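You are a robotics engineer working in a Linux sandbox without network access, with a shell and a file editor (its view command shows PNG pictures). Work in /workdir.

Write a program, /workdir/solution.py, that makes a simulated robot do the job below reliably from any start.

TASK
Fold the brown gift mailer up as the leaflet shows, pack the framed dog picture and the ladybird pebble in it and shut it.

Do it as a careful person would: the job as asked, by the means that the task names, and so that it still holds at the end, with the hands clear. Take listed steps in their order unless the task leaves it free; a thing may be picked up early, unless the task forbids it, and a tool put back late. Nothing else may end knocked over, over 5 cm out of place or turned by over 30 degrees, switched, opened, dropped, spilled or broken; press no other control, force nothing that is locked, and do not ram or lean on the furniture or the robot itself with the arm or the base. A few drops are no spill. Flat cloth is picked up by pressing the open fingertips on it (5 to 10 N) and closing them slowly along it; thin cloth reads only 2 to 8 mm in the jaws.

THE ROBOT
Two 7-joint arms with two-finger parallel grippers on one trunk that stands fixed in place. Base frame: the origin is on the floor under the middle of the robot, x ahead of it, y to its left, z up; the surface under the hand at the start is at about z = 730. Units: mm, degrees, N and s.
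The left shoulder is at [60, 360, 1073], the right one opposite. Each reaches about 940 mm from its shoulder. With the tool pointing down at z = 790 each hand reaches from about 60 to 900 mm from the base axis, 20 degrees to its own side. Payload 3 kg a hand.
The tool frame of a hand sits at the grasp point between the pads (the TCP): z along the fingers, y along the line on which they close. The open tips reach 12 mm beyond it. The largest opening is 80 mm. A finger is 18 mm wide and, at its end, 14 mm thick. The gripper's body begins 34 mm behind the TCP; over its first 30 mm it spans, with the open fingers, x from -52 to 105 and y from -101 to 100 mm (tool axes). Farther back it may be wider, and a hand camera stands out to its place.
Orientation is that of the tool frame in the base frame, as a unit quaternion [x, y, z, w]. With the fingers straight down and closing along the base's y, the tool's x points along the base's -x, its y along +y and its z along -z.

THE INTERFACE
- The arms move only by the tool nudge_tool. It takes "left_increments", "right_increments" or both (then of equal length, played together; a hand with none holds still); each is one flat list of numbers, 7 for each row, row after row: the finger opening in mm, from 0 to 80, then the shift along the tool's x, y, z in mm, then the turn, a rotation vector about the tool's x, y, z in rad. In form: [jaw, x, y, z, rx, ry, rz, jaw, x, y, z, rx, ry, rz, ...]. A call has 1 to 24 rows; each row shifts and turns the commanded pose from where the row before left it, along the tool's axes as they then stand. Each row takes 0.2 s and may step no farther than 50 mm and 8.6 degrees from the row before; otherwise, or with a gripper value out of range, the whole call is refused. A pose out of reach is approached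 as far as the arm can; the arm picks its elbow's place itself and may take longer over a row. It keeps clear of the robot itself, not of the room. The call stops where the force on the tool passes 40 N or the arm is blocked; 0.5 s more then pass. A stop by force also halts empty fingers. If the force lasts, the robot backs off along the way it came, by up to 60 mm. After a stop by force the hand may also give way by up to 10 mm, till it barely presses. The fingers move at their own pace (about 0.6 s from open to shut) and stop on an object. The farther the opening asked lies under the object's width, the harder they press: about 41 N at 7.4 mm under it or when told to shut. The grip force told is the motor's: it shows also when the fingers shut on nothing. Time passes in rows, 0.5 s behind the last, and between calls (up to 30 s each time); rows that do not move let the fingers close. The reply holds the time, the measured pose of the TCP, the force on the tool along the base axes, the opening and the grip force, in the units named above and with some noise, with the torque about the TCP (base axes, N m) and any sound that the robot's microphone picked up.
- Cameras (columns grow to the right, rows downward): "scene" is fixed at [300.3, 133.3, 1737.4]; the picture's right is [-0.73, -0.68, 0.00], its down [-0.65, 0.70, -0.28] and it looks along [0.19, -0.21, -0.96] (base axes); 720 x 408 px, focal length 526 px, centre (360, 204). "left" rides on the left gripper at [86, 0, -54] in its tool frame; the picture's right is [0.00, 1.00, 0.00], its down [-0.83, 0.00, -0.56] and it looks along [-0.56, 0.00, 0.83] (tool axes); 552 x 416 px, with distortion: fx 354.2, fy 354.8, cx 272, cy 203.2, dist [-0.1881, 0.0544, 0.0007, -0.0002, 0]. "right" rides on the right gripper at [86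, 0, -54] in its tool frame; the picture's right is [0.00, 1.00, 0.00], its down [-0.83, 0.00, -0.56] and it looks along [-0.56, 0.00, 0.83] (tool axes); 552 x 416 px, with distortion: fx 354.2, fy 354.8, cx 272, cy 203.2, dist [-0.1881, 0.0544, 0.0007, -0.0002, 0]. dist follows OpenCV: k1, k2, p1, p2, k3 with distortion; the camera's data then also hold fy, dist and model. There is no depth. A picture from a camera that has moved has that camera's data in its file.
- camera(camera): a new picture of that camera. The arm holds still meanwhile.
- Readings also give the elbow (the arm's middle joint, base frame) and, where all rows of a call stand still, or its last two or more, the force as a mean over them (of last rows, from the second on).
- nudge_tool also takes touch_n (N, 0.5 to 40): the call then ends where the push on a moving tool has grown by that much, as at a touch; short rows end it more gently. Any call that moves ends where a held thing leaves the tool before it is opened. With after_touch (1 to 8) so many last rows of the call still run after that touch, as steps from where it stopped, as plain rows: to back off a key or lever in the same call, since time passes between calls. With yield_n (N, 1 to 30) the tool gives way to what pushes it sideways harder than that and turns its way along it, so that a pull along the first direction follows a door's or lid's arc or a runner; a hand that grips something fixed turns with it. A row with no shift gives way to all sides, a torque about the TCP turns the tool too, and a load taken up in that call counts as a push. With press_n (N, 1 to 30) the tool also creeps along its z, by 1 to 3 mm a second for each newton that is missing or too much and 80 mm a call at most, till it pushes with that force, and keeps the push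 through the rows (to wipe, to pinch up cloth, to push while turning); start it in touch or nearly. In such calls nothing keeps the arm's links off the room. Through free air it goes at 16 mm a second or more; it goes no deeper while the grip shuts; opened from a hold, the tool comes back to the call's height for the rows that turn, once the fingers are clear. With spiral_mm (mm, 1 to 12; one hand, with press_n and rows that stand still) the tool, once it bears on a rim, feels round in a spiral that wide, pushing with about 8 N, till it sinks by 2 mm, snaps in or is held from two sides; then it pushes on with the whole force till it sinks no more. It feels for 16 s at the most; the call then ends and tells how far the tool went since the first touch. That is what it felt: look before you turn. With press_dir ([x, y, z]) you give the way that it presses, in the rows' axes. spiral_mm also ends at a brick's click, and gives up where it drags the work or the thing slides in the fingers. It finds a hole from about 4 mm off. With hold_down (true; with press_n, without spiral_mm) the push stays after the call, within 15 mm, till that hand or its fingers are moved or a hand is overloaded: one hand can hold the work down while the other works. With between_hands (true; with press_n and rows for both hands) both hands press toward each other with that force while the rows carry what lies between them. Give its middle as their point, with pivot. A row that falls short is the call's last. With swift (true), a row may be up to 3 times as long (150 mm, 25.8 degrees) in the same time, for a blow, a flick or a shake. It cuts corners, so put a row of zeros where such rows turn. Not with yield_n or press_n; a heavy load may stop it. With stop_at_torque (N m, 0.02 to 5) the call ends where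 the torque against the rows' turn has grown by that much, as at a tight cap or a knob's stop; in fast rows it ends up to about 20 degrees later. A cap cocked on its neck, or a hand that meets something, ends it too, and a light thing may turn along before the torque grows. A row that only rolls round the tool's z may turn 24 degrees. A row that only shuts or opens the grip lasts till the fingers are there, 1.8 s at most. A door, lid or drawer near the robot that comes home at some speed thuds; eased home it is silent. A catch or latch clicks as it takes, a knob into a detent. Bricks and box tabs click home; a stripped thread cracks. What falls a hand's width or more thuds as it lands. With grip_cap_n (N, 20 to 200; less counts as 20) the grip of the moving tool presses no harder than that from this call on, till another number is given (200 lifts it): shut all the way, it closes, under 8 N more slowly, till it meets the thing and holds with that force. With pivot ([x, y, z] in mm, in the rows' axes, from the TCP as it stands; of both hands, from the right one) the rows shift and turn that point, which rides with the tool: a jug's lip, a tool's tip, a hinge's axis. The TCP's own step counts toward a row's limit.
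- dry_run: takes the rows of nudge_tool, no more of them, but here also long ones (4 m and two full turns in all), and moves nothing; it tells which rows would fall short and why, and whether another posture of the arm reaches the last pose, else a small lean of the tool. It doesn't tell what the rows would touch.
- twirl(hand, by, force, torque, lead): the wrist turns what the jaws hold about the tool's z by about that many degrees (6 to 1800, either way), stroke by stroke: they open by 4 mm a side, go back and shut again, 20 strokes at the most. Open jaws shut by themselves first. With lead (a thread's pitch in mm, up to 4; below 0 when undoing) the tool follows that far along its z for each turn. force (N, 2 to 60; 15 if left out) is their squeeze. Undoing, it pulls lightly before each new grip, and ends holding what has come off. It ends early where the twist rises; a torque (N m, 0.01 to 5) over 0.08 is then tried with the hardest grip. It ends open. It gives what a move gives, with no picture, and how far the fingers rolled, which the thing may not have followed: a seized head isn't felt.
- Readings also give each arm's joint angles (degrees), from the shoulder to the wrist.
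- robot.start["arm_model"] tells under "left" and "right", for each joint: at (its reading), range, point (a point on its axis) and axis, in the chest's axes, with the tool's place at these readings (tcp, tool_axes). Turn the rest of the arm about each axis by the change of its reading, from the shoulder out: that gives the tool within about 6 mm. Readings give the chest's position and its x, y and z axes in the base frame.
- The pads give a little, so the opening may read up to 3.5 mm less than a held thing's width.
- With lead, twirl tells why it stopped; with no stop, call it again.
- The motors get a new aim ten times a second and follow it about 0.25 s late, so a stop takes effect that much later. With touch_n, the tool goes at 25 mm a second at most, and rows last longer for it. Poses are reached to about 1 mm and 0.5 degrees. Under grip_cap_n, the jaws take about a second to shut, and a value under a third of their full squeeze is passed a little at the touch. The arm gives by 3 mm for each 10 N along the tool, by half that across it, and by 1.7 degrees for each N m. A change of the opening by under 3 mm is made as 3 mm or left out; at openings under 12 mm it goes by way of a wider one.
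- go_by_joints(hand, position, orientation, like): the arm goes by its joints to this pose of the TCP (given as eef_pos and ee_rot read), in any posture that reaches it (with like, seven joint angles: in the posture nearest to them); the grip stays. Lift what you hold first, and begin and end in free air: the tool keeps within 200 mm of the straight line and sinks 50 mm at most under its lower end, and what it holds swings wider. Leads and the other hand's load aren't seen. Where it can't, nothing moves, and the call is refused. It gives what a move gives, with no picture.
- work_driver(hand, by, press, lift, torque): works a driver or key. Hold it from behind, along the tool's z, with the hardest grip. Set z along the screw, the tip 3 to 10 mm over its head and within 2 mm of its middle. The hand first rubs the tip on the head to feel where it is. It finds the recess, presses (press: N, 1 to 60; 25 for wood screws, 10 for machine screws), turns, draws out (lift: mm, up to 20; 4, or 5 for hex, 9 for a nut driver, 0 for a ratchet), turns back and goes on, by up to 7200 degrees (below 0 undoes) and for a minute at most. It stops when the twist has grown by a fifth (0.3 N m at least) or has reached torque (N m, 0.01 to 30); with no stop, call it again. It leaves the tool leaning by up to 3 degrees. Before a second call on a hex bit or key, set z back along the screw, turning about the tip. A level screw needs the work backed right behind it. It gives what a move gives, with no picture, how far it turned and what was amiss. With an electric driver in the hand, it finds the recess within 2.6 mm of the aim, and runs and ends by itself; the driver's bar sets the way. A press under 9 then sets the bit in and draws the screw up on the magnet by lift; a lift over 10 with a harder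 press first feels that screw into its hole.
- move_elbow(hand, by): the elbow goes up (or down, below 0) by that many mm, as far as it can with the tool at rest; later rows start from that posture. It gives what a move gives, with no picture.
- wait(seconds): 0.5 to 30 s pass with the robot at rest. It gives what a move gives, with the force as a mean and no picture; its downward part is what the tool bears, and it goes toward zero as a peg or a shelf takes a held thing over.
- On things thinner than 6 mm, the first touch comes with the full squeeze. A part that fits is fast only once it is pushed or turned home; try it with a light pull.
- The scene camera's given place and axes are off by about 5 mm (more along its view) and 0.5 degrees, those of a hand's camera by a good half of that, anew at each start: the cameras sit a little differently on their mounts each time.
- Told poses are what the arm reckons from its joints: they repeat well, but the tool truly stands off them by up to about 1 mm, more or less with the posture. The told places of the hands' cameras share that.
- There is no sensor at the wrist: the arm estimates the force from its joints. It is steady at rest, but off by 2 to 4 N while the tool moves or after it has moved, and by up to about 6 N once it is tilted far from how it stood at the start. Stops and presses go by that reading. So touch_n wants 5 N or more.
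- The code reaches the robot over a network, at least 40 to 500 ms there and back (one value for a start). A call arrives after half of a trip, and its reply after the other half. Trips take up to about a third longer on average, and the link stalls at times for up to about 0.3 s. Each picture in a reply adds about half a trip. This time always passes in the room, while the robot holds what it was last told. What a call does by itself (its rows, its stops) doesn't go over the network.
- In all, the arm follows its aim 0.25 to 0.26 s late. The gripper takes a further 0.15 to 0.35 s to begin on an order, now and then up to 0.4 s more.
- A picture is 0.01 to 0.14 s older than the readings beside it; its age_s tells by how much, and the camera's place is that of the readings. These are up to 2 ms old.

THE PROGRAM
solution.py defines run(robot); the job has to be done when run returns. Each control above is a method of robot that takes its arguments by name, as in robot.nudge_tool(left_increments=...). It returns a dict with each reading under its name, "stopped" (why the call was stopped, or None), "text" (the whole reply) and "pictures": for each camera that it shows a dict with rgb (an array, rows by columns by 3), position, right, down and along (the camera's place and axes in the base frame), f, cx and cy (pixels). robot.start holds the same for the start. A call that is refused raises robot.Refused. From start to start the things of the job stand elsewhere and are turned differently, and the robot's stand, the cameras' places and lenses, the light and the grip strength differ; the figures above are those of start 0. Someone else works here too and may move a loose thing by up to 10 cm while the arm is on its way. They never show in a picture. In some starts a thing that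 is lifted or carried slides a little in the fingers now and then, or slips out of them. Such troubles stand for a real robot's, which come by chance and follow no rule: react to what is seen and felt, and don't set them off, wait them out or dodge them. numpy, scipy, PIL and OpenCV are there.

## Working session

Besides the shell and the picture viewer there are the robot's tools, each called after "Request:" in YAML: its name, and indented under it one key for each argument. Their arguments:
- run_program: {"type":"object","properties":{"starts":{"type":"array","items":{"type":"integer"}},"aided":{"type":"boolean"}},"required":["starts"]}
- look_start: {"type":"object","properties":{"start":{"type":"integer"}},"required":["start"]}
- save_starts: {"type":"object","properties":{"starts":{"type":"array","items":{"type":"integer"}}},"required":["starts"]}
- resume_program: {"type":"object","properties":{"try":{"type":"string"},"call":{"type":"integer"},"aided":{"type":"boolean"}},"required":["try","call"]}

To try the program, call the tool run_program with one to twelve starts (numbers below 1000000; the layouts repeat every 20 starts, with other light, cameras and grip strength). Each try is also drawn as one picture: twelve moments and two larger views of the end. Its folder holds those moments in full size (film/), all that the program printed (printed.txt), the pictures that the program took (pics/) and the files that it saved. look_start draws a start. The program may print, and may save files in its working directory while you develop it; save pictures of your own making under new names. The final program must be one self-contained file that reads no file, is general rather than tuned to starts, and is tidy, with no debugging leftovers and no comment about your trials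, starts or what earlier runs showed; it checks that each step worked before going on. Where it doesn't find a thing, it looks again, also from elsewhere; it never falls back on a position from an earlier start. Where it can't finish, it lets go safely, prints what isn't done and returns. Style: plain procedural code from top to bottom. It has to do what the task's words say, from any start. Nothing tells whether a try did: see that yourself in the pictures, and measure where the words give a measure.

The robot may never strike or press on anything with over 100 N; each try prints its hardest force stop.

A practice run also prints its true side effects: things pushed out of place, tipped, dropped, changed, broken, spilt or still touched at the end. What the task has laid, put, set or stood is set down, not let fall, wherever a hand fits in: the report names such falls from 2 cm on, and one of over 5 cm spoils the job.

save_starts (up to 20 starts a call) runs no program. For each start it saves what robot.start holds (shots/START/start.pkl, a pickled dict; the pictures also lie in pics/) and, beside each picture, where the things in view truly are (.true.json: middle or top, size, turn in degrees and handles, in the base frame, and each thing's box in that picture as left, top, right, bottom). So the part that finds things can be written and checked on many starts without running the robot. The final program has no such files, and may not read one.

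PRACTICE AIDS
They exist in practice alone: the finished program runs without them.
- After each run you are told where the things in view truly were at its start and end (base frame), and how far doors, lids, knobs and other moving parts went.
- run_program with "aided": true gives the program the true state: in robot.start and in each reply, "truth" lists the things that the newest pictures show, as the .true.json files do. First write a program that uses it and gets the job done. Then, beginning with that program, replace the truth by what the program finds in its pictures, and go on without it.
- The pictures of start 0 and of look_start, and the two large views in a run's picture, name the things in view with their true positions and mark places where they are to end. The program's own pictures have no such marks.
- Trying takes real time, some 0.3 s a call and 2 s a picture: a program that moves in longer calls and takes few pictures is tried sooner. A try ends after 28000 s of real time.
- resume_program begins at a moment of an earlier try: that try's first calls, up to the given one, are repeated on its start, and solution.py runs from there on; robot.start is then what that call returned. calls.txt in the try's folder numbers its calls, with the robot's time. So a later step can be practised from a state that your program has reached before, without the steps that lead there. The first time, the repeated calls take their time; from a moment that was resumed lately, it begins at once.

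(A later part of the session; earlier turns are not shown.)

```bash
cd /workdir/dev; cat f_pack.py g_run.py z_dev.py
```

```text
# ---------------------------------------------------------------- packing

def upright(u, v, w, jaw, pace=45):
    """Waypoint with the fingers straight down and the camera facing the lid."""
    return tip((u, v, w), -W, -V, jaw, pace)


def look_into_box(s, name):
    go({s: [upright(0, 5, 200, 80)]})
    view = photo(s)
    for other in THINGS:
        seen = find_thing([view], other, 3)
        if other == name or seen is not None:
            S['things'][other] = seen
    go({s: [upright(s * 70, -15, 270, 80)]})
    retire(s)


def lies_within(name, side, front, back):
    if S['things'][name] is None:
        return False
    origin, frame = box_frame(S['things'][name])
    points = np.array([to_box(origin + frame @ point) for point in (CORNERS if name == 'picture' else BALL * (26, 20, 0))])
    return np.abs(points[:, 0]).max() < side and points[:, 1].min() > -front and points[:, 1].max() < back


def packed(name):
    """Whether a thing was last seen in the box, clear of where the tuck flap and the wings go."""
    return lies_within(name, 71, 46, 56)


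def lower_into_box(s, name):
    """Carry a held thing in from the front, clear of the lid, and lower it till the palm is at the walls' height."""
    u, w = THINGS[name]['u'], THINGS[name]['w']
    out = max(0, 240 - s * tip_place(s)[0])
    go({s: [shifted(s, (s * out, 0, 12), 20), upright(s * 240, -35, 45, 0, 25), upright(s * 165, -35, 85, 0, 25)]}, carrying=True)
    locate([-s])
    go({s: [upright(u, -35, 85, 0, 25)]}, carrying=True)
    confirm(-s)
    slide = slide_in_hand(s, name)
    require(-10 < slide < 20, 'the %s has slid too far in the fingers' % name)
    go({s: [upright(u, -13 - slide, 85, 0, 12), upright(u, -13 - slide, 76, 0, 9)]}, carrying=True)
    feel(s, [upright(u, -12 - slide, 40, 0, 5), upright(u, -10 - slide, w, 0, 3)])
    require(tip_place(s)[2] < 32, 'the %s does not go down into the box' % name)


def draw_inward(s, name):
    """Press the shut fingers on a thing in the box and draw it toward its place."""
    u, v, _ = to_box(np.r_[S['things'][name][:2], TABLE])
    spot = np.clip(u, -44, 44), np.clip(v, -32, -12)
    by = np.clip(THINGS[name]['u'] - u, -20, 20), min(THINGS[name]['offset'] - 10 - v, -4 - spot[1]), 0
    go({s: [upright(s * 200, -35, 130, 0), upright(spot[0], -35, 100, 0), upright(*spot, 40, 0, 12)]})
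    feel(s, [upright(*spot, 15, 0, 2)])
    go({s: [shifted(s, by, 3), shifted(s, by + 10 * W, 5), upright(spot[0] + by[0], -20, 85, 0, 15), upright(0, -25, 180, 80)]})
    look_into_box(s, name)


def fetch(name):
    """Pick a thing up from the table; where it lies too near the box for the palm, the box is drawn away for that."""
    s = carrier(name)
    u, v, _ = to_box(np.r_[S['things'][name][:2], TABLE])
    if np.hypot(u, v) < 215:
        place_mailer(S['things'][name][1] + s * 235)
        set_aside(name)
        locate()
    place_mailer(slack=3)
    return pick(name)


def pack(name):
    width, u = THINGS[name]['width'], THINGS[name]['u']
    locate()
    if S['things'][name] is None or lies_within(name, 100, 70, 70):
        go({1: [upright(200, -20, 230, 80)]})
        look_into_box(1, name)
    if lies_within(name, 85, 58, 62):
        if not packed(name):
            draw_inward(1, name)
        return require(packed(name), 'the %s lies too near a wall' % name)
    s, place = fetch(name)
    try:
        lower_into_box(s, name)
    except Trouble:
        if holds(s, name):
            height = 85 if abs(tip_place(s)[0]) < 200 else 45
            go({s: [shifted(s, (0, 0, height - tip_place(s)[2]), 10), upright(s * 240, -35, height, 0, 25)]}, carrying=True)
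            put_down(s, name, place)
        raise
    S['lifted'].clear()
    go({s: [shifted(s, -2.5 * np.sign(u) * U, jaw=width + 6)] * 5 + [upright(u, -14, 85, width + 6, 15), upright(0, -25, 180, 80)]})
    look_into_box(s, name)
    require(packed(name), 'the %s does not lie well in the box' % name)


# ---------------------------------------------------------------- shutting

def on_rim(s, w, pace=45):
    """Waypoint with both fingertips on the front wall's upper edge."""
    return tip((s * 24, -52.5, w), down(-V, 8), -V, 70, pace)


def hold_rim(s):
    ready(s, tip((s * 200, -40, 130), -W, -V, 70), 'side')
    go({s: [on_rim(s, 100), on_rim(s, 70, 15)]})
    confirm(-s)
    rest(s)
    go({s: [on_rim(s, 62, 4), on_rim(s, 53, 2)]})
    require(3.5 < lag(s)[2] < 11, 'the fingers do not bear on the front wall')


def leave_rim(s):
    go({s: [on_rim(s, 63, 3), on_rim(s, 100, 20), tip((s * 230, -50, 130), -W, -V, 70)]})


def by_tuck(s, fold, jaw=0, pace=6, aside=0):
    """Waypoint with the jaws astride the side of the tuck flap, which is folded forward from the upright lid."""
    along = mix(W, -V, fold)
    z = -mix(s * U, along, 11)
    return tip(50.5 * V + 159.5 * W + 31 * along + s * (48 + aside) * U, z, along, jaw, pace)


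def fold_tuck(s=1):
    locate(scans={'tuck': range(0, 91, 6)})
    start = S['folds']['tuck']
    if start > 45:
        return
    place_mailer(slack=3)
    hold_rim(-s)
    ready(s, by_tuck(s, 2, 60, 45, 170), 'level')
    go({s: [by_tuck(s, start, 60, 45, 90), by_tuck(s, start, 60, 45, 45)]})
    rest(s)
    go({s: [by_tuck(s, start, 60, 15), by_tuck(s, start)]})
    go({s: [shifted(s)]})
    require(holds_card(s), 'the tuck flap is not between the fingers')
    go({s: [by_tuck(s, fold) for fold in np.linspace(start, 110, 19)]})
    pause(4)
    go({s: [by_tuck(s, fold) for fold in range(104, 61, -6)] + [by_tuck(s, 62, 40)] * 4
        + [by_tuck(s, 62, 40, 15, 45), by_tuck(s, 30, 60, 45, 110), by_tuck(s, 2, 60, 45, 170)]})
    leave_rim(-s)
    check_fold('tuck', 60, 45)


def by_wing(s, fold, jaw=60, pace=14):
    """Waypoint at which the front finger of a level hand pushes a wing round its crease."""
    return sweep(s * 72 * U + 51.5 * V + 108 * W, s * U, -V, 38, [fold], -s * U, W, jaw, -V, pace)[0]


def astride_wing(s, jaw, pace=5):
    """Waypoint with the jaws round the lid and its folded wing."""
    return tip((s * 35, 53 - jaw / 2, 108), -s * U, W, jaw, pace)


def fold_wing(s):
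    locate()
    hold_rim(-s)
    first = by_wing(s, -20)
    ready(s, above(first, (s * 110, 0, 80)), 'level')
    go({s: [above(first, (s * 70, 0, 30)), above(first, (s * 30, 0, 0), 25)]})
    rest(s)
    go({s: [by_wing(s, fold) for fold in range(-20, 141, 10)]})
    go({s: [by_wing(s, 140, jaw) for jaw in (52, 44, 36, 30, 30)] + [astride_wing(s, jaw) for jaw in (26, 22, 18, 14, 14)]})
    pause(3)
    go({s: [astride_wing(s, jaw) for jaw in (18, 22, 22, 22)] + [above(astride_wing(s, 22), (s * 55, 0, 0), 8),
                                                                above(astride_wing(s, 22), (s * 170, 0, 60))]})
    leave_rim(-s)
    check_fold(HAND[s] + ' wing', 95, 75)


def behind_box(s, gap, w=42, u=0, pace=45):
    """Waypoint with both fingertips behind the back wall, the wrist leaning back and to its own side."""
    z = -mix(mix(W, s * U, 28), V, 40)
    return tip((s * u, 53.5 + gap, w), z, V, 56, pace, (-9, 0))


def on_lid(s, point, pace=8, lean=0):
    """Waypoint with the shut fingers' rear corner at a point, turned so that the palm reaches over the lid and leaning onto it."""
    return tip(np.asarray(point) - s * 22 * U, down(s * U, lean), mix(-V, s * U, 30), 0, pace, (-8, -s * 12))


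def shut_lid(s=-1):
    """Draw the lid down by the tuck flap, guide that inside the front wall and press the lid home, against the other hand."""
    locate(scans={'lid': range(0, 91, 6), 'tuck': range(40, 101, 6)})
    start = S['folds']['lid']
    way = []
    for lid, tuck in ((3, min(S['folds']['tuck'], 80)), (8, 85), (20, 94), (42, 96), (50, 104), (56, 111), (61, 110), (64, 107)):
        lid = max(lid, min(start, 50))
        point = 52.5 * V + 60.5 * W + 99.5 * mix(W, -V, lid) + 40 * mix(W, -V, lid + tuck) + 1.5 * mix(W, -V, lid + tuck - 90)
        way.append(on_lid(s, point, np.interp(lid, [56, 61], [8, 3]), np.interp(lid, [44, 56], [0, 8])))
    ready(s, tip((s * 150, -60, 240), -W, mix(-V, s * U, 30), 0), 'side')
    go({s: [tip((s * 10, -60, 215), -W, mix(-V, s * U, 30), 0), above(way[0], 35 * W), above(way[0], 8 * W, 15)]})
    confirm(-s)
    ready(-s, behind_box(-s, 25, 150, 220), 'behind')
    rest(s)
    go({s: way[:4]})
    go({-s: [behind_box(-s, 25, 70, 80), behind_box(-s, 20)]})
    rest(-s)
    go({-s: [behind_box(-s, 0, pace=5)]})
    go({s: way[4:] + [on_lid(s, (0, -57, 64.5), 4, 8), on_lid(s, (0, -58, 52), 4, 8), on_lid(s, (0, -65, 22), 5), on_lid(s, (0, -65, 13), 2)]})
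    pause(3)
    go({s: [on_lid(s, (0, -67, 25), 3), on_lid(s, (0, -75, 110), 20), tip((s * 200, -40, 160), -W, -V, 80)]})
    go({-s: [behind_box(-s, 20, pace=8), behind_box(-s, 25, 130, 60), behind_box(-s, 25, 150, 200)]})
    S['folds'].update(lid=90.0, tuck=90.0)
    locate(scans={'lid': range(0, 91, 3), 'tuck': range(40, 101, 6)})
    require(S['folds']['lid'] > 84 and S['folds']['tuck'] > 75, 'the lid is not shut')


# ---------------------------------------------------------------- the job

def let_go():
    """Set down what is lifted, open the fingers and back away."""
    for s, z in S['lifted'].items():
        drop = pose(s)[0][2] - z
        if opening(s) > 1.2 and drop > 2:
            try:
                feel(s, [shifted(s, -drop * W, 5)])
            except Trouble:
                pass
    S['lifted'].clear()
    for s in HAND:
        p, R = pose(s)
        if p[2] < TABLE + 260:
            rest(s)
            jaw = min(80, max(opening(s) + 10, 30))
            for waypoints in ([(p + W, R, jaw, 45)] * 4 + [(p - 60 * R[:, 2], R, jaw, 12)], [(p - 60 * R[:, 2] + 70 * W, R, jaw, 20)]):
                try:
                    go({s: waypoints})
                except Trouble:
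                    pass


def steps():
    return [('find the mailer', survey),
            *[('move the %s aside' % name, set_aside, name) for name in THINGS],
            ('fold the front wall', fold_front),
            ('raise the back wall', raise_back),
            ('crease the back wall', crease_back),
            *[('fold the %s ears' % HAND[s], fold_ears, s) for s in (1, -1)],
            *[('lock the %s side' % HAND[s], fold_side, s) for s in (-1, 1)],
            *[('pack the %s' % name, pack, name) for name in THINGS],
            ('fold the tuck flap', fold_tuck),
            *[('fold the %s wing' % HAND[s], fold_wing, s) for s in (1, -1)],
            ('shut the lid', shut_lid)]


def run(robot):
    begin(robot)
    left = steps()
    tries = 0
    while left and tries < 5:
        what, step, *arguments = left[0]
        try:
            step(*arguments)
            left, tries = left[1:], 0
        except (Trouble, robot.Refused) as trouble:
            print('Could not %s: %s' % (what, trouble))
            let_go()
            tries += 1
    print('Not done: ' + ', '.join(step[0] for step in left) if left else 'The mailer is folded, packed and shut.')


# ================================================================ development wrapper
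import pickle, traceback, time as _time
np.set_printoptions(precision=1, suppress=True, linewidth=200)
LOG=[]; TRACE=open('trace.txt','w'); DEV=dict(first=0,last=99,tries=4,setup=None)
def _truth_of(r):
    t=r.get('truth') or []
    return t.get('things',t) if isinstance(t,dict) else t
def _short(n): return n.replace('brown gift mailer ','').replace('left ','L').replace('right ','R').replace('lid wing','wing').replace('wall top','top').replace(' wall','').replace(' flap','').replace(' ','')
def _tstr(t):
    T={x['name']:x for x in t}; m=T.get('brown gift mailer')
    return ('T%s y%.1f t%d '%(np.array(m['centre']),m['yaw'],m['tilt']) if m else 'T? ')+' '.join(DEV.get('fmt','%s=%.0f')%(_short(n),x['now']) for n,x in sorted(T.items()) if 'now' in x and abs(x['now'])>2.5)+''.join(' %s%s/%.0f/%s'%(k,[int(v) for v in x['centre']],x['yaw'],x.get('tilt')) for n,x in T.items() for k in ('dog','pebble') if k in n)
def _where(): return '>'.join('%s:%d'%(f.name,f.lineno) for f in traceback.extract_stack() if f.filename.endswith('solution.py') and f.name not in ('run','_where','call','_run','<module>','go','locate_','note'))
def note(*a): print(*a,file=TRACE,flush=True)
class Spy:
    def __init__(s,r): s.r=r; s.Refused=r.Refused; s.start=r.start; s.n=0; s.truth=[]
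    def __getattr__(s,k):
        def call(**kw):
            s.n+=1
            try: r=getattr(s.r,k)(**kw)
            except s.Refused as e: note('#%d'%s.n,k,_where(),'REFUSED',str(e)[:300]); raise
            if k=='camera':
                s.truth=_truth_of(r)
                LOG.append(dict(n=s.n,cam=kw['camera'],truth=s.truth,where=_where(),**{q:pickle.loads(pickle.dumps(S[q])) for q in ('box','folds','locked','mount','things')},**{q:S['reply'][q] for q in S['reply'] if q=='time' or 'eef' in q or 'ee_rot' in q or 'opening' in q}))
                pickle.dump(LOG,open('log.pkl','wb')); note('#%d'%s.n,'cam',kw['camera'],_where(),_tstr(s.truth))
            else:
                M=box_frame()[1]; hs=[h for h in (1,-1) if HAND[h]+'_increments' in kw or kw.get('hand')==HAND[h]]; out=''
                for h in hs:
                    n=HAND[h]; p=np.array(r[n+'_eef_pos']); R=Rotation.from_quat(r[n+'_ee_rot']).as_matrix()
                    out+=' |%s tip%s F%s o%.1f g%.0f q%s'%(n[0],to_box(p+12*R[:,2]),np.round(M.T@r[n+'_ft_force']).astype(int),r[n+'_opening'],r[n+'_grasp_force'],np.round(r[n+'_joint angles']).astype(int))
                snd=[l[l.index('heard'):][:60] for l in r['text'].split('\n') if 'heard' in l]
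                note('#%d'%s.n,'t%.0f'%r['time'],k[:5],_where(),re.sub(r'\s+',' ',out),'STOP '+r['stopped'][:140] if r['stopped'] else '',*snd,'||',_tstr(_truth_of(r)) if _truth_of(r) else '')
            return r
        return call
_fit=fit_mailer
def fit_mailer(views,calibrate=False):
    q=_fit(views,calibrate)
    note('   fit %.2f'%q,S['box'],' '.join('%s=%.0f'%(_short(n),a) for n,a in S['folds'].items() if abs(a)>2.5 and n not in S['locked']),S['mount'] if calibrate else '')
    return q
_find=find_thing
def find_thing(views,name,floor=0):
    p=_find(views,name,floor); note('   thing',name,p); return p
_slide=slide_in_hand
def slide_in_hand(s,name):
    p=_slide(s,name); note('   slide',name,'%.1f'%p); return p
def run(robot):
    begin(robot); S['robot']=spy=Spy(robot)
    if DEV.get('state'): S.update(pickle.loads(bytes.fromhex(DEV['state'])))
    if DEV['setup']: DEV['setup']()
    for k,(what,step,*arguments) in enumerate(steps()):
        if not DEV['first']<=k<=DEV['last']: continue
        note('==',k,what,'from call',spy.n); pickle.dump({q:S[q] for q in S if q not in ('robot','reply','aim')},open('state%d.pkl'%k,'wb'))
        for tries in range(DEV['tries']):
            try: step(*arguments); break
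            except (Trouble,robot.Refused) as e:
                msg=['TROUBLE',k,what,'call',spy.n,str(e)[:130],[f'{f.name}:{f.lineno}' for f in traceback.extract_tb(e.__traceback__)][1:-1]]
                print(*msg); note(*msg); spy.camera(camera='scene'); let_go()
        else: print('GAVE UP'); return
    print('END t',S['reply']['time']); spy.camera(camera='scene')
```

Request:
run_program:
  starts: [201,203,205,206,207,209,210,212,214,215]
  aided: false

```text
start 201: the program ran to its end; ended at 799 s after 388 calls; force stops 0; side effects: none; picture: runs/067_start201/film.png
truly, at the start (base frame, mm): brown gift mailer middle [444.0, 26.0, 731.0], turned -148.0 degrees; framed dog picture middle [576.0, -360.0, 738.0], turned 15.0 degrees; brown gift mailer inside top [446.0, 22.0, 733.0], turned -148.0 degrees; ladybird pebble middle [552.0, 291.0, 740.0], turned -72.0 degrees; yellow painted t-shirt middle [746.0, 360.0, 762.0], its own corners (two of the hem, then the upper outer ends) [[667.0, 355.0, 731.0], [739.0, 364.0, 731.0], [795.0, 261.0, 731.0], [691.0, 436.0, 731.0]], the middle of its top edge [830.0, 337.0, 735.0], 20% lying open; brown gift mailer tuck flap middle [570.0, -174.0, 731.0], turned to -0.0 degrees (shut 90.0, open 0.0); teal painting smock middle [749.0, -367.0, 754.0], its own corners (two of the hem, then the upper outer ends) [[762.0, -271.0, 735.0], [837.0, -453.0, 733.0], [774.0, -410.0, 738.0], [694.0, -372.0, 733.0]], the middle of its top edge [815.0, -343.0, 731.0], 20% lying open; brown gift mailer left inner wall middle [594.0, 121.0, 731.0], turned to -0.0 degrees (shut 90.0, open 0.0); brown gift mailer lid middle [530.0, -110.0, 731.0], turned to -0.0 degrees (shut 90.0, open 0.0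); brown gift mailer left wall top middle [567.0, 104.0, 731.0], turned to -0.0 degrees (shut 90.0, open 0.0); brown gift mailer left front ear middle [488.0, 148.0, 731.0], turned to -0.0 degrees (shut 90.0, open 0.0); brown gift mailer right lid wing middle [451.0, -160.0, 731.0], turned to 0.0 degrees (shut 90.0, open 0.0); brown gift mailer left lid wing middle [609.0, -60.0, 731.0], turned to 0.0 degrees (shut 90.0, open 0.0); brown gift mailer left outer wall middle [540.0, 86.0, 731.0], turned to -0.0 degrees (shut 90.0, open 0.0); mailer leaflet middle [810.0, -12.0, 863.0], turned -75.0 degrees; brown gift mailer back wall middle [487.0, -43.0, 731.0], turned to -0.0 degrees (shut 90.0, open 0.0)
truly, at the end (base frame, mm): brown gift mailer right wall top middle [433.0, -78.0, 791.0], turned to 88.8 degrees (shut 90.0, open 0.0); brown gift mailer left wall top middle [434.0, 82.0, 791.0], turned to 89.2 degrees (shut 90.0, open 0.0); brown gift mailer right lid wing middle [434.0, -68.0, 768.0], turned to 94.4 degrees (shut 90.0, open 0.0); brown gift mailer right outer wall middle [433.0, -81.0, 761.0], turned to 89.5 degrees (shut 90.0, open 0.0); brown gift mailer left lid wing middle [434.0, 72.0, 768.0], turned to 95.3 degrees (shut 90.0, open 0.0); brown gift mailer left outer wall middle [434.0, 86.0, 761.0], turned to 89.5 degrees (shut 90.0, open 0.0); brown gift mailer right inner wall middle [433.0, -74.0, 762.0], turned to 90.5 degrees (shut 90.0, open 0.0); brown gift mailer left inner wall middle [434.0, 79.0, 762.0], turned to 90.1 degrees (shut 90.0, open 0.0); brown gift mailer lid middle [434.0, 2.0, 790.0], turned to 90.0 degrees (shut 90.0, open 0.0); brown gift mailer back wall middle [485.0, 2.0, 761.0], turned to 91.1 degrees (shut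 90.0, open 0.0); brown gift mailer front wall middle [382.0, 2.0, 761.0], turned to 89.3 degrees (shut 90.0, open 0.0); yellow painted t-shirt middle [745.0, 359.0, 760.0], its own corners (two of the hem, then the upper outer ends) [[667.0, 355.0, 731.0], [739.0, 363.0, 731.0], [795.0, 261.0, 731.0], [691.0, 436.0, 731.0]], the middle of its top edge [830.0, 337.0, 735.0], 21% lying open
truly, parts that move: brown gift mailer tuck flap turns from 90 (shut) to 0 (open) degrees: -0 at the start, -4.2 to 108.2 on the way, 89.6 at the end; brown gift mailer left inner wall turns from 90 (shut) to 0 (open) degrees: -0 at the start, -0 to 99.2 on the way, 90.1 at the end; brown gift mailer lid turns from 90 (shut) to 0 (open) degrees: -0 at the start, -0.9 to 90 on the way, 90 at the end; brown gift mailer left wall top turns from 90 (shut) to 0 (open) degrees: -0 at the start, -0 to 98.2 on the way, 89.2 at the end; brown gift mailer left front ear turns from 90 (shut) to 0 (open) degrees: -0 at the start, -2.1 to 163.9 on the way, 89.4 at the end; brown gift mailer right lid wing turns from 90 (shut) to 0 (open) degrees: 0 at the start, -10.5 to 164.2 on the way, 94.4 at the end; brown gift mailer left lid wing turns from 90 (shut) to 0 (open) degrees: 0 at the start, 0 to 165.4 on the way, 95.3 at the end; brown gift mailer left outer wall turns from 90 (shut) to 0 (open) degrees: -0 at the start, -0 to 90.5 on the way, 89.5 at the end
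Could not move the picture aside: the picture is not gripped squarely
The mailer is folded, packed and shut.

start 203: the program ran to its end; ended at 838 s after 422 calls; force stops 2, the hardest at 40 N; side effects: none; picture: runs/067_start203/film.png
truly, at the start (base frame, mm): brown gift mailer middle [472.0, 77.0, 731.0], turned -75.0 degrees; framed dog picture middle [546.0, -309.0, 738.0], turned -174.0 degrees; brown gift mailer inside top [476.0, 78.0, 733.0], turned -75.0 degrees; ladybird pebble middle [553.0, 293.0, 740.0], turned -107.0 degrees; brown gift mailer right inner wall middle [518.0, -95.0, 731.0], turned to -0.0 degrees (shut 90.0, open 0.0); brown gift mailer left lid wing middle [603.0, 209.0, 731.0], turned to 0.0 degrees (shut 90.0, open 0.0); brown gift mailer right wall top middle [509.0, -64.0, 731.0], turned to -0.0 degrees (shut 90.0, open 0.0); brown gift mailer left back ear middle [522.0, 197.0, 731.0], turned to 0.0 degrees (shut 90.0, open 0.0); yellow painted t-shirt middle [746.0, 410.0, 762.0], its own corners (two of the hem, then the upper outer ends) [[667.0, 405.0, 731.0], [739.0, 414.0, 731.0], [795.0, 311.0, 731.0], [691.0, 486.0, 731.0]], the middle of its top edge [830.0, 387.0, 735.0], 20% lying open; teal painting smock middle [749.0, -317.0, 754.0], its own corners (two of the hem, then the upper outer ends) [[762.0, -221.0, 735.0], [837.0, -403.0, 733.0], [774.0, -360.0, 738.0], [694.0, -322.0, 733.0]], the middle of its top edge [815.0, -293.0, 731.0], 20% lying open; brown gift mailer right outer wall middle [501.0, -32.0, 731.0], turned to -0.0 degrees (shut 90.0, open 0.0); brown gift mailer right back ear middle [575.0, -1.0, 731.0], turned to 0.0 degrees (shut 90.0, open 0.0); brown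 gift mailer lid middle [627.0, 119.0, 731.0], turned to -0.0 degrees (shut 90.0, open 0.0); brown gift mailer tuck flap middle [700.0, 138.0, 731.0], turned to -0.0 degrees (shut 90.0, open 0.0); brown gift mailer left inner wall middle [426.0, 249.0, 731.0], turned to -0.0 degrees (shut 90.0, open 0.0); brown gift mailer left wall top middle [434.0, 218.0, 731.0], turned to -0.0 degrees (shut 90.0, open 0.0)
truly, at the end (base frame, mm): brown gift mailer left wall top middle [445.0, 74.0, 791.0], turned to 87.7 degrees (shut 90.0, open 0.0); brown gift mailer right wall top middle [437.0, -86.0, 791.0], turned to 89.4 degrees (shut 90.0, open 0.0); brown gift mailer right lid wing middle [439.0, -77.0, 768.0], turned to 93.2 degrees (shut 90.0, open 0.0); brown gift mailer left lid wing middle [445.0, 64.0, 768.0], turned to 94.6 degrees (shut 90.0, open 0.0); brown gift mailer right outer wall middle [437.0, -89.0, 761.0], turned to 89.5 degrees (shut 90.0, open 0.0); brown gift mailer left outer wall middle [445.0, 77.0, 761.0], turned to 89.5 degrees (shut 90.0, open 0.0); brown gift mailer left inner wall middle [445.0, 70.0, 762.0], turned to 91.5 degrees (shut 90.0, open 0.0); brown gift mailer right inner wall middle [437.0, -82.0, 762.0], turned to 89.9 degrees (shut 90.0, open 0.0); brown gift mailer lid middle [442.0, -6.0, 789.0], turned to 90.2 degrees (shut 90.0, open 0.0); brown gift mailer back wall middle [492.0, -8.0, 761.0], turned to 91.0 degrees (shut 90.0, open 0.0); brown gift mailer front wall middle [389.0, -4.0, 761.0], turned to 89.4 degrees (shut 90.0, open 0.0); teal painting smock middle [749.0, -317.0, 754.0], its own corners (two of the hem, then the upper outer ends) [[762.0, -221.0, 735.0], [837.0, -403.0, 733.0], [774.0, -360.0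, 738.0], [694.0, -322.0, 733.0]], the middle of its top edge [815.0, -293.0, 731.0], 20% lying open
truly, parts that move: brown gift mailer right inner wall turns from 90 (shut) to 0 (open) degrees: -0 at the start, -0 to 106 on the way, 89.9 at the end; brown gift mailer left lid wing turns from 90 (shut) to 0 (open) degrees: 0 at the start, 0 to 163.3 on the way, 94.6 at the end; brown gift mailer right wall top turns from 90 (shut) to 0 (open) degrees: -0 at the start, -0.5 to 99.2 on the way, 89.4 at the end; brown gift mailer left back ear turns from 90 (shut) to 0 (open) degrees: 0 at the start, -16.4 to 160.6 on the way, 89.5 at the end; brown gift mailer right outer wall turns from 90 (shut) to 0 (open) degrees: -0 at the start, -2 to 90.4 on the way, 89.5 at the end; brown gift mailer right back ear turns from 90 (shut) to 0 (open) degrees: 0 at the start, -16.4 to 160.6 on the way, 89.5 at the end; brown gift mailer lid turns from 90 (shut) to 0 (open) degrees: -0 at the start, -0.1 to 90.2 on the way, 90.2 at the end; brown gift mailer tuck flap turns from 90 (shut) to 0 (open) degrees: -0 at the start, -3.8 to 107.7 on the way, 89.3 at the end
Could not fold the front wall: stopped in row 2 (left hand): the force on the tool passed its limit at 40 N (the readings are from after the stop); the commanded pose is now the measured one
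Could not fold the right wing: stopped in row 11 (left hand): the force on the tool passed its limit at 40 N (the readings are from after the stop); the commanded pose is now the measured one
The mailer is folded, packed and shut.

start 205: the program ran to its end; ended at 1072 s after 472 calls; force stops 1, the hardest at 40 N; side effects: none; picture: runs/067_start205/film.png
truly, at the start (base frame, mm): brown gift mailer middle [438.0, 61.0, 731.0], turned -102.0 degrees; framed dog picture middle [524.0, -303.0, 738.0], turned -18.0 degrees; brown gift mailer inside top [442.0, 60.0, 733.0], turned -102.0 degrees; ladybird pebble middle [514.0, 339.0, 740.0], turned -74.0 degrees; brown gift mailer left inner wall middle [475.0, 235.0, 731.0], turned to -0.0 degrees (shut 90.0, open 0.0); brown gift mailer left wall top middle [469.0, 204.0, 731.0], turned to -0.0 degrees (shut 90.0, open 0.0); brown gift mailer left outer wall middle [462.0, 171.0, 731.0], turned to -0.0 degrees (shut 90.0, open 0.0); brown gift mailer left back ear middle [537.0, 144.0, 731.0], turned to 0.0 degrees (shut 90.0, open 0.0); brown gift mailer left front ear middle [382.0, 178.0, 731.0], turned to -0.0 degrees (shut 90.0, open 0.0); brown gift mailer right lid wing middle [576.0, -64.0, 731.0], turned to 0.0 degrees (shut 90.0, open 0.0); teal painting smock middle [699.0, -317.0, 754.0], its own corners (two of the hem, then the upper outer ends) [[712.0, -221.0, 735.0], [787.0, -403.0, 733.0], [723.0, -360.0, 738.0], [644.0, -323.0, 733.0]], the middle of its top edge [765.0, -293.0, 731.0], 20% lying open; brown gift mailer left lid wing middle [615.0, 119.0, 731.0], turned to 0.0 degrees (shut 90.0, open 0.0); yellow painted t-shirt middle [696.0, 409.0, 762.0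], its own corners (two of the hem, then the upper outer ends) [[617.0, 405.0, 731.0], [689.0, 413.0, 731.0], [745.0, 311.0, 731.0], [641.0, 486.0, 731.0]], the middle of its top edge [780.0, 387.0, 735.0], 20% lying open; brown gift mailer right back ear middle [495.0, -56.0, 731.0], turned to 0.0 degrees (shut 90.0, open 0.0); brown gift mailer tuck flap middle [669.0, 12.0, 731.0], turned to -0.0 degrees (shut 90.0, open 0.0); brown gift mailer back wall middle [518.0, 44.0, 731.0], turned to -0.0 degrees (shut 90.0, open 0.0)
truly, at the end (base frame, mm): brown gift mailer left wall top middle [439.0, 78.0, 791.0], turned to 80.8 degrees (shut 90.0, open 0.0); brown gift mailer right wall top middle [440.0, -82.0, 791.0], turned to 89.2 degrees (shut 90.0, open 0.0); brown gift mailer right lid wing middle [441.0, -72.0, 768.0], turned to 93.8 degrees (shut 90.0, open 0.0); brown gift mailer right outer wall middle [440.0, -85.0, 761.0], turned to 89.5 degrees (shut 90.0, open 0.0); brown gift mailer left outer wall middle [439.0, 82.0, 761.0], turned to 89.6 degrees (shut 90.0, open 0.0); brown gift mailer left lid wing middle [440.0, 68.0, 768.0], turned to 96.5 degrees (shut 90.0, open 0.0); brown gift mailer left inner wall middle [439.0, 75.0, 763.0], turned to 98.5 degrees (shut 90.0, open 0.0); brown gift mailer right inner wall middle [440.0, -78.0, 762.0], turned to 90.1 degrees (shut 90.0, open 0.0); brown gift mailer lid middle [440.0, -2.0, 789.0], turned to 90.1 degrees (shut 90.0, open 0.0); brown gift mailer tuck flap middle [391.0, -2.0, 762.0], turned to 89.5 degrees (shut 90.0, open 0.0); brown gift mailer back wall middle [491.0, -2.0, 761.0], turned to 91.0 degrees (shut 90.0, open 0.0); brown gift mailer front wall middle [388.0, -2.0, 761.0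], turned to 89.3 degrees (shut 90.0, open 0.0); teal painting smock middle [699.0, -317.0, 754.0], its own corners (two of the hem, then the upper outer ends) [[712.0, -221.0, 735.0], [787.0, -403.0, 733.0], [723.0, -360.0, 738.0], [644.0, -323.0, 733.0]], the middle of its top edge [765.0, -293.0, 731.0], 20% lying open; yellow painted t-shirt middle [696.0, 409.0, 762.0], its own corners (two of the hem, then the upper outer ends) [[617.0, 405.0, 731.0], [689.0, 413.0, 731.0], [745.0, 311.0, 731.0], [641.0, 486.0, 731.0]], the middle of its top edge [780.0, 387.0, 735.0], 20% lying open
truly, parts that move: brown gift mailer left inner wall turns from 90 (shut) to 0 (open) degrees: -0 at the start, -0 to 111.9 on the way, 98.5 at the end; brown gift mailer left wall top turns from 90 (shut) to 0 (open) degrees: -0 at the start, -0 to 96.3 on the way, 80.8 at the end; brown gift mailer left outer wall turns from 90 (shut) to 0 (open) degrees: -0 at the start, -0 to 90.5 on the way, 89.6 at the end; brown gift mailer left back ear turns from 90 (shut) to 0 (open) degrees: 0 at the start, -16.5 to 162.6 on the way, 89.5 at the end; brown gift mailer left front ear turns from 90 (shut) to 0 (open) degrees: -0 at the start, -0 to 165.1 on the way, 89.5 at the end; brown gift mailer right lid wing turns from 90 (shut) to 0 (open) degrees: 0 at the start, -10 to 163.8 on the way, 93.8 at the end; brown gift mailer left lid wing turns from 90 (shut) to 0 (open) degrees: 0 at the start, -0.4 to 166.3 on the way, 96.5 at the end; brown gift mailer right back ear turns from 90 (shut) to 0 (open) degrees: 0 at the start, -16.5 to 161.6 on the way, 89.5 at the end
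Could not fold the front wall: the front panel stands at only 14 degrees
Could not lock the left side: stopped in row 2 (left hand): the force on the tool passed its limit at 40 N (the readings are from after the stop); the commanded pose is now the measured one
Could not lock the left side: a hand fell short
The mailer is folded, packed and shut.

start 206: the program ran to its end; ended at 1238 s after 559 calls; force stops 0; side effects: none; picture: runs/067_start206/film.png
truly, at the start (base frame, mm): brown gift mailer middle [524.0, -47.0, 731.0], turned -79.0 degrees; framed dog picture middle [671.0, -284.0, 738.0], turned -162.0 degrees; brown gift mailer inside top [528.0, -47.0, 733.0], turned -79.0 degrees; ladybird pebble middle [664.0, 275.0, 740.0], turned -77.0 degrees; brown gift mailer right inner wall middle [559.0, -222.0, 731.0], turned to -0.0 degrees (shut 90.0, open 0.0); brown gift mailer right front ear middle [466.0, -164.0, 731.0], turned to -0.0 degrees (shut 90.0, open 0.0); brown gift mailer right wall top middle [553.0, -190.0, 731.0], turned to -0.0 degrees (shut 90.0, open 0.0); brown gift mailer right outer wall middle [546.0, -158.0, 731.0], turned to -0.0 degrees (shut 90.0, open 0.0); brown gift mailer left back ear middle [582.0, 69.0, 731.0], turned to 0.0 degrees (shut 90.0, open 0.0); brown gift mailer left inner wall middle [489.0, 127.0, 731.0], turned to -0.0 degrees (shut 90.0, open 0.0); brown gift mailer left wall top middle [495.0, 96.0, 731.0], turned to -0.0 degrees (shut 90.0, open 0.0); brown gift mailer left lid wing middle [663.0, 76.0, 731.0], turned to 0.0 degrees (shut 90.0, open 0.0); brown gift mailer left outer wall middle [502.0, 63.0, 731.0], turned to -0.0 degrees (shut 90.0, open 0.0); brown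 gift mailer front wall middle [445.0, -63.0, 731.0], turned to 0.0 degrees (shut 90.0, open 0.0); brown gift mailer right back ear middle [622.0, -132.0, 731.0], turned to 0.0 degrees (shut 90.0, open 0.0); brown gift mailer back wall middle [603.0, -31.0, 731.0], turned to -0.0 degrees (shut 90.0, open 0.0)
truly, at the end (base frame, mm): brown gift mailer middle [466.0, 4.0, 731.0], turned -92.0 degrees; framed dog picture middle [466.0, -21.0, 741.0], turned -176.0 degrees; brown gift mailer inside top [470.0, 4.0, 733.0], turned -92.0 degrees; ladybird pebble middle [458.0, 29.0, 743.0], turned -5.0 degrees; brown gift mailer right lid wing middle [486.0, -67.0, 837.0], turned to 94.9 degrees (shut 90.0, open 0.0); brown gift mailer left lid wing middle [492.0, 75.0, 837.0], turned to 89.6 degrees (shut 90.0, open 0.0); brown gift mailer tuck flap middle [477.0, 4.0, 891.0], turned to 77.7 degrees (shut 90.0, open 0.0); brown gift mailer right wall top middle [462.0, -76.0, 791.0], turned to 88.4 degrees (shut 90.0, open 0.0); brown gift mailer left wall top middle [469.0, 84.0, 791.0], turned to 87.7 degrees (shut 90.0, open 0.0); brown gift mailer lid middle [510.0, 2.0, 840.0], turned to 8.6 degrees (shut 90.0, open 0.0); brown gift mailer right outer wall middle [462.0, -79.0, 761.0], turned to 89.5 degrees (shut 90.0, open 0.0); brown gift mailer left outer wall middle [469.0, 88.0, 761.0], turned to 89.5 degrees (shut 90.0, open 0.0); brown gift mailer right inner wall middle [463.0, -72.0, 762.0], turned to 90.9 degrees (shut 90.0, open 0.0); brown gift mailer left inner wall middle [469.0, 80.0, 762.0], turned to 91.6 degrees (shut 90.0, open 0.0); brown gift mailer left front ear middle [440.0, 85.0, 759.0], turned to 89.4 degrees (shut 90.0, open 0.0);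 brown gift mailer right front ear middle [434.0, -75.0, 759.0], turned to 89.4 degrees (shut 90.0, open 0.0)
truly, parts that move: brown gift mailer right inner wall turns from 90 (shut) to 0 (open) degrees: -0 at the start, -0 to 107.7 on the way, 90.9 at the end; brown gift mailer right front ear turns from 90 (shut) to 0 (open) degrees: -0 at the start, -0 to 162.5 on the way, 89.4 at the end; brown gift mailer right wall top turns from 90 (shut) to 0 (open) degrees: -0 at the start, -0.5 to 99.4 on the way, 88.4 at the end; brown gift mailer right outer wall turns from 90 (shut) to 0 (open) degrees: -0 at the start, -2.9 to 90.4 on the way, 89.5 at the end; brown gift mailer left back ear turns from 90 (shut) to 0 (open) degrees: 0 at the start, -15 to 160.5 on the way, 89.4 at the end; brown gift mailer left inner wall turns from 90 (shut) to 0 (open) degrees: -0 at the start, -0 to 107.3 on the way, 91.6 at the end; brown gift mailer left wall top turns from 90 (shut) to 0 (open) degrees: -0 at the start, -0 to 97.5 on the way, 87.7 at the end; brown gift mailer left lid wing turns from 90 (shut) to 0 (open) degrees: 0 at the start, 0 to 165.5 on the way, 89.6 at the end
Could not move the pebble aside: stopped in row 9 (left hand): the held thing left the tool; the commanded pose is now the measured one
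Could not fold the front wall: the front panel stands at only 12 degrees
Could not pack the pebble: stopped in row 11 (left hand): the held thing left the tool; the commanded pose is now the measured one
Could not pack the pebble: stopped in row 6 (left hand): the held thing left the tool; the commanded pose is now the measured one
Could not shut the lid: the lid is not shut
Could not shut the lid: the lid is not shut
Could not shut the lid: the lid is not shut
Could not shut the lid: the lid is not shut
Could not shut the lid: the lid is not shut
Not done: shut the lid

start 207: the program ran to its end; ended at 856 s after 431 calls; force stops 1, the hardest at 40 N; side effects: none; picture: runs/067_start207/film.png
truly, at the start (base frame, mm): brown gift mailer middle [434.0, 53.0, 731.0], turned -102.0 degrees; framed dog picture middle [537.0, -298.0, 738.0], turned 140.0 degrees; brown gift mailer inside top [438.0, 53.0, 733.0], turned -102.0 degrees; ladybird pebble middle [581.0, 294.0, 740.0], turned -101.0 degrees; brown gift mailer right inner wall middle [398.0, -121.0, 731.0], turned to -0.0 degrees (shut 90.0, open 0.0); brown gift mailer right back ear middle [491.0, -63.0, 731.0], turned to 0.0 degrees (shut 90.0, open 0.0); brown gift mailer left back ear middle [533.0, 138.0, 731.0], turned to 0.0 degrees (shut 90.0, open 0.0); brown gift mailer left inner wall middle [470.0, 228.0, 731.0], turned to -0.0 degrees (shut 90.0, open 0.0); brown gift mailer right wall top middle [405.0, -89.0, 731.0], turned to -0.0 degrees (shut 90.0, open 0.0); brown gift mailer right lid wing middle [573.0, -71.0, 731.0], turned to 0.0 degrees (shut 90.0, open 0.0); brown gift mailer left wall top middle [464.0, 196.0, 731.0], turned to -0.0 degrees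 (shut 90.0, open 0.0); brown gift mailer left outer wall middle [457.0, 164.0, 731.0], turned to -0.0 degrees (shut 90.0, open 0.0); brown gift mailer left lid wing middle [610.0, 112.0, 731.0], turned to 0.0 degrees (shut 90.0, open 0.0); brown gift mailer right outer wall middle [411.0, -57.0, 731.0], turned to -0.0 degrees (shut 90.0, open 0.0); brown gift mailer back wall middle [514.0, 37.0, 731.0], turned to -0.0 degrees (shut 90.0, open 0.0); brown gift mailer left front ear middle [377.0, 170.0, 731.0], turned to -0.0 degrees (shut 90.0, open 0.0)
truly, at the end (base frame, mm): brown gift mailer right wall top middle [437.0, -81.0, 791.0], turned to 90.0 degrees (shut 90.0, open 0.0); brown gift mailer left wall top middle [441.0, 79.0, 791.0], turned to 89.2 degrees (shut 90.0, open 0.0); brown gift mailer right lid wing middle [438.0, -71.0, 768.0], turned to 94.4 degrees (shut 90.0, open 0.0); brown gift mailer left lid wing middle [441.0, 69.0, 768.0], turned to 94.2 degrees (shut 90.0, open 0.0); brown gift mailer right outer wall middle [437.0, -85.0, 761.0], turned to 89.5 degrees (shut 90.0, open 0.0); brown gift mailer left outer wall middle [441.0, 83.0, 761.0], turned to 89.5 degrees (shut 90.0, open 0.0); brown gift mailer left inner wall middle [440.0, 75.0, 762.0], turned to 90.1 degrees (shut 90.0, open 0.0); brown gift mailer right inner wall middle [437.0, -77.0, 762.0], turned to 89.3 degrees (shut 90.0, open 0.0); brown gift mailer lid middle [440.0, -1.0, 789.0], turned to 90.3 degrees (shut 90.0, open 0.0); brown gift mailer tuck flap middle [390.0, 0.0, 762.0], turned to 89.3 degrees (shut 90.0, open 0.0); brown gift mailer back wall middle [490.0, -2.0, 761.0], turned to 91.0 degrees (shut 90.0, open 0.0); brown gift mailer front wall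 middle [387.0, 0.0, 761.0], turned to 89.4 degrees (shut 90.0, open 0.0); yellow painted t-shirt middle [745.0, 358.0, 759.0], its own corners (two of the hem, then the upper outer ends) [[667.0, 355.0, 731.0], [739.0, 363.0, 731.0], [795.0, 261.0, 731.0], [691.0, 436.0, 731.0]], the middle of its top edge [830.0, 337.0, 735.0], 21% lying open
truly, parts that move: brown gift mailer right inner wall turns from 90 (shut) to 0 (open) degrees: -0 at the start, -0 to 109.3 on the way, 89.3 at the end; brown gift mailer right back ear turns from 90 (shut) to 0 (open) degrees: 0 at the start, -16.9 to 159.9 on the way, 89.5 at the end; brown gift mailer left back ear turns from 90 (shut) to 0 (open) degrees: 0 at the start, -16.9 to 160.7 on the way, 89.5 at the end; brown gift mailer left inner wall turns from 90 (shut) to 0 (open) degrees: -0 at the start, -0 to 108.6 on the way, 90.1 at the end; brown gift mailer right wall top turns from 90 (shut) to 0 (open) degrees: -0 at the start, -0.5 to 99.3 on the way, 90 at the end; brown gift mailer right lid wing turns from 90 (shut) to 0 (open) degrees: 0 at the start, -9.6 to 164 on the way, 94.4 at the end; brown gift mailer left wall top turns from 90 (shut) to 0 (open) degrees: -0 at the start, -0 to 98.4 on the way, 89.2 at the end; brown gift mailer left outer wall turns from 90 (shut) to 0 (open) degrees: -0 at the start, -0 to 90.5 on the way, 89.5 at the end
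Could not fold the front wall: the front panel stands at only 20 degrees
Could not lock the left side: stopped in row 1 (right hand): the force on the tool passed its limit at 40 N (the readings are from after the stop); the commanded pose is now the measured one
The mailer is folded, packed and shut.

start 209: the program ran to its end; ended at 876 s after 416 calls; force stops 0; side effects: none; picture: runs/067_start209/film.png
truly, at the start (base frame, mm): brown gift mailer middle [376.0, 26.0, 731.0], turned -112.0 degrees; framed dog picture middle [491.0, -339.0, 738.0], turned -28.0 degrees; brown gift mailer inside top [380.0, 25.0, 733.0], turned -112.0 degrees; ladybird pebble middle [513.0, 239.0, 740.0], turned -124.0 degrees; mailer leaflet middle [798.0, -85.0, 863.0], turned -95.0 degrees; brown gift mailer tuck flap middle [595.0, -62.0, 731.0], turned to -0.0 degrees (shut 90.0, open 0.0); brown gift mailer right lid wing middle [490.0, -120.0, 731.0], turned to 0.0 degrees (shut 90.0, open 0.0); brown gift mailer lid middle [525.0, -34.0, 731.0], turned to -0.0 degrees (shut 90.0, open 0.0); brown gift mailer right back ear middle [412.0, -98.0, 731.0], turned to 0.0 degrees (shut 90.0, open 0.0); teal painting smock middle [699.0, -417.0, 754.0], its own corners (two of the hem, then the upper outer ends) [[712.0, -321.0, 735.0], [787.0, -503.0, 733.0], [723.0, -460.0, 738.0], [644.0, -423.0, 733.0]], the middle of its top edge [765.0, -393.0, 731.0], 20% lying open; brown gift mailer left back ear middle [488.0, 92.0, 731.0], turned to 0.0 degrees (shut 90.0, open 0.0); brown gift mailer left lid wing middle [560.0, 53.0, 731.0], turned to 0.0 degrees (shut 90.0, open 0.0); yellow painted t-shirt middle [696.0, 309.0, 762.0], its own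 corners (two of the hem, then the upper outer ends) [[617.0, 305.0, 731.0], [689.0, 313.0, 731.0], [745.0, 211.0, 731.0], [641.0, 386.0, 731.0]], the middle of its top edge [780.0, 287.0, 735.0], 20% lying open; brown gift mailer left inner wall middle [443.0, 191.0, 731.0], turned to -0.0 degrees (shut 90.0, open 0.0); brown gift mailer left wall top middle [431.0, 162.0, 731.0], turned to -0.0 degrees (shut 90.0, open 0.0); brown gift mailer back wall middle [451.0, -4.0, 731.0], turned to -0.0 degrees (shut 90.0, open 0.0)
truly, at the end (base frame, mm): brown gift mailer right wall top middle [436.0, -84.0, 790.0], turned to 90.9 degrees (shut 90.0, open 0.0); brown gift mailer left wall top middle [436.0, 76.0, 791.0], turned to 90.0 degrees (shut 90.0, open 0.0); brown gift mailer right lid wing middle [437.0, -74.0, 768.0], turned to 94.5 degrees (shut 90.0, open 0.0); brown gift mailer right outer wall middle [436.0, -87.0, 761.0], turned to 89.5 degrees (shut 90.0, open 0.0); brown gift mailer left lid wing middle [436.0, 67.0, 768.0], turned to 94.5 degrees (shut 90.0, open 0.0); brown gift mailer left outer wall middle [436.0, 80.0, 761.0], turned to 89.5 degrees (shut 90.0, open 0.0); brown gift mailer right inner wall middle [436.0, -80.0, 762.0], turned to 88.4 degrees (shut 90.0, open 0.0); brown gift mailer left inner wall middle [436.0, 73.0, 762.0], turned to 89.3 degrees (shut 90.0, open 0.0); brown gift mailer lid middle [436.0, -4.0, 789.0], turned to 90.3 degrees (shut 90.0, open 0.0); brown gift mailer back wall middle [487.0, -4.0, 761.0], turned to 91.1 degrees (shut 90.0, open 0.0); brown gift mailer front wall middle [384.0, -4.0, 761.0], turned to 89.3 degrees (shut 90.0, open 0.0); yellow painted t-shirt middle [695.0, 308.0, 759.0], its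 own corners (two of the hem, then the upper outer ends) [[617.0, 305.0, 731.0], [689.0, 313.0, 731.0], [745.0, 211.0, 731.0], [641.0, 386.0, 731.0]], the middle of its top edge [780.0, 287.0, 735.0], 20% lying open; teal painting smock middle [699.0, -417.0, 754.0], its own corners (two of the hem, then the upper outer ends) [[712.0, -321.0, 735.0], [787.0, -503.0, 733.0], [723.0, -460.0, 738.0], [644.0, -423.0, 733.0]], the middle of its top edge [765.0, -393.0, 731.0], 20% lying open
truly, parts that move: brown gift mailer tuck flap turns from 90 (shut) to 0 (open) degrees: -0 at the start, -3.4 to 107.5 on the way, 89.3 at the end; brown gift mailer right lid wing turns from 90 (shut) to 0 (open) degrees: 0 at the start, -8.4 to 164 on the way, 94.5 at the end; brown gift mailer lid turns from 90 (shut) to 0 (open) degrees: -0 at the start, -0 to 90.3 on the way, 90.3 at the end; brown gift mailer right back ear turns from 90 (shut) to 0 (open) degrees: 0 at the start, -16.4 to 158.1 on the way, 89.5 at the end; brown gift mailer left back ear turns from 90 (shut) to 0 (open) degrees: 0 at the start, -16.4 to 159.8 on the way, 89.5 at the end; brown gift mailer left lid wing turns from 90 (shut) to 0 (open) degrees: 0 at the start, -0.2 to 164.1 on the way, 94.5 at the end; brown gift mailer left inner wall turns from 90 (shut) to 0 (open) degrees: -0 at the start, -0 to 106.1 on the way, 89.3 at the end; brown gift mailer left wall top turns from 90 (shut) to 0 (open) degrees: -0 at the start, -0 to 97.9 on the way, 90 at the end
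Could not fold the front wall: the front panel stands at only 11 degrees
The mailer is folded, packed and shut.

start 210: the program ran to its end; ended at 782 s after 358 calls; force stops 2, the hardest at 56 N; side effects: none; picture: runs/067_start210/film.png
truly, at the start (base frame, mm): brown gift mailer middle [505.0, 12.0, 731.0], turned -129.0 degrees; framed dog picture middle [591.0, -318.0, 738.0], turned -105.0 degrees; brown gift mailer inside top [508.0, 10.0, 733.0], turned -129.0 degrees; ladybird pebble middle [586.0, 277.0, 740.0], turned -99.0 degrees; brown gift mailer left inner wall middle [616.0, 151.0, 731.0], turned to -0.0 degrees (shut 90.0, open 0.0); brown gift mailer left wall top middle [596.0, 126.0, 731.0], turned to -0.0 degrees (shut 90.0, open 0.0); brown gift mailer left front ear middle [507.0, 142.0, 731.0], turned to -0.0 degrees (shut 90.0, open 0.0); brown gift mailer left outer wall middle [576.0, 100.0, 731.0], turned to -0.0 degrees (shut 90.0, open 0.0); yellow painted t-shirt middle [796.0, 359.0, 762.0], its own corners (two of the hem, then the upper outer ends) [[717.0, 355.0, 731.0], [789.0, 363.0, 731.0], [845.0, 261.0, 731.0], [741.0, 436.0, 731.0]], the middle of its top edge [880.0, 337.0, 735.0], 20% lying open; brown gift mailer right lid wing middle [573.0, -161.0, 731.0], turned to 0.0 degrees (shut 90.0, open 0.0); brown gift mailer left back ear middle [631.0, 43.0, 731.0], turned to 0.0 degrees (shut 90.0, open 0.0); brown gift mailer right back ear middle [504.0, -118.0, 731.0], turned to 0.0 degrees (shut 90.0, open 0.0); brown gift mailer front wall middle [442.0, 62.0, 731.0], turned to 0.0 degrees (shut 90.0, open 0.0); brown gift mailer right inner wall middle [395.0, -127.0, 731.0],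 turned to -0.0 degrees (shut 90.0, open 0.0); brown gift mailer right wall top middle [414.0, -102.0, 731.0], turned to -0.0 degrees (shut 90.0, open 0.0); brown gift mailer lid middle [631.0, -88.0, 731.0], turned to -0.0 degrees (shut 90.0, open 0.0)
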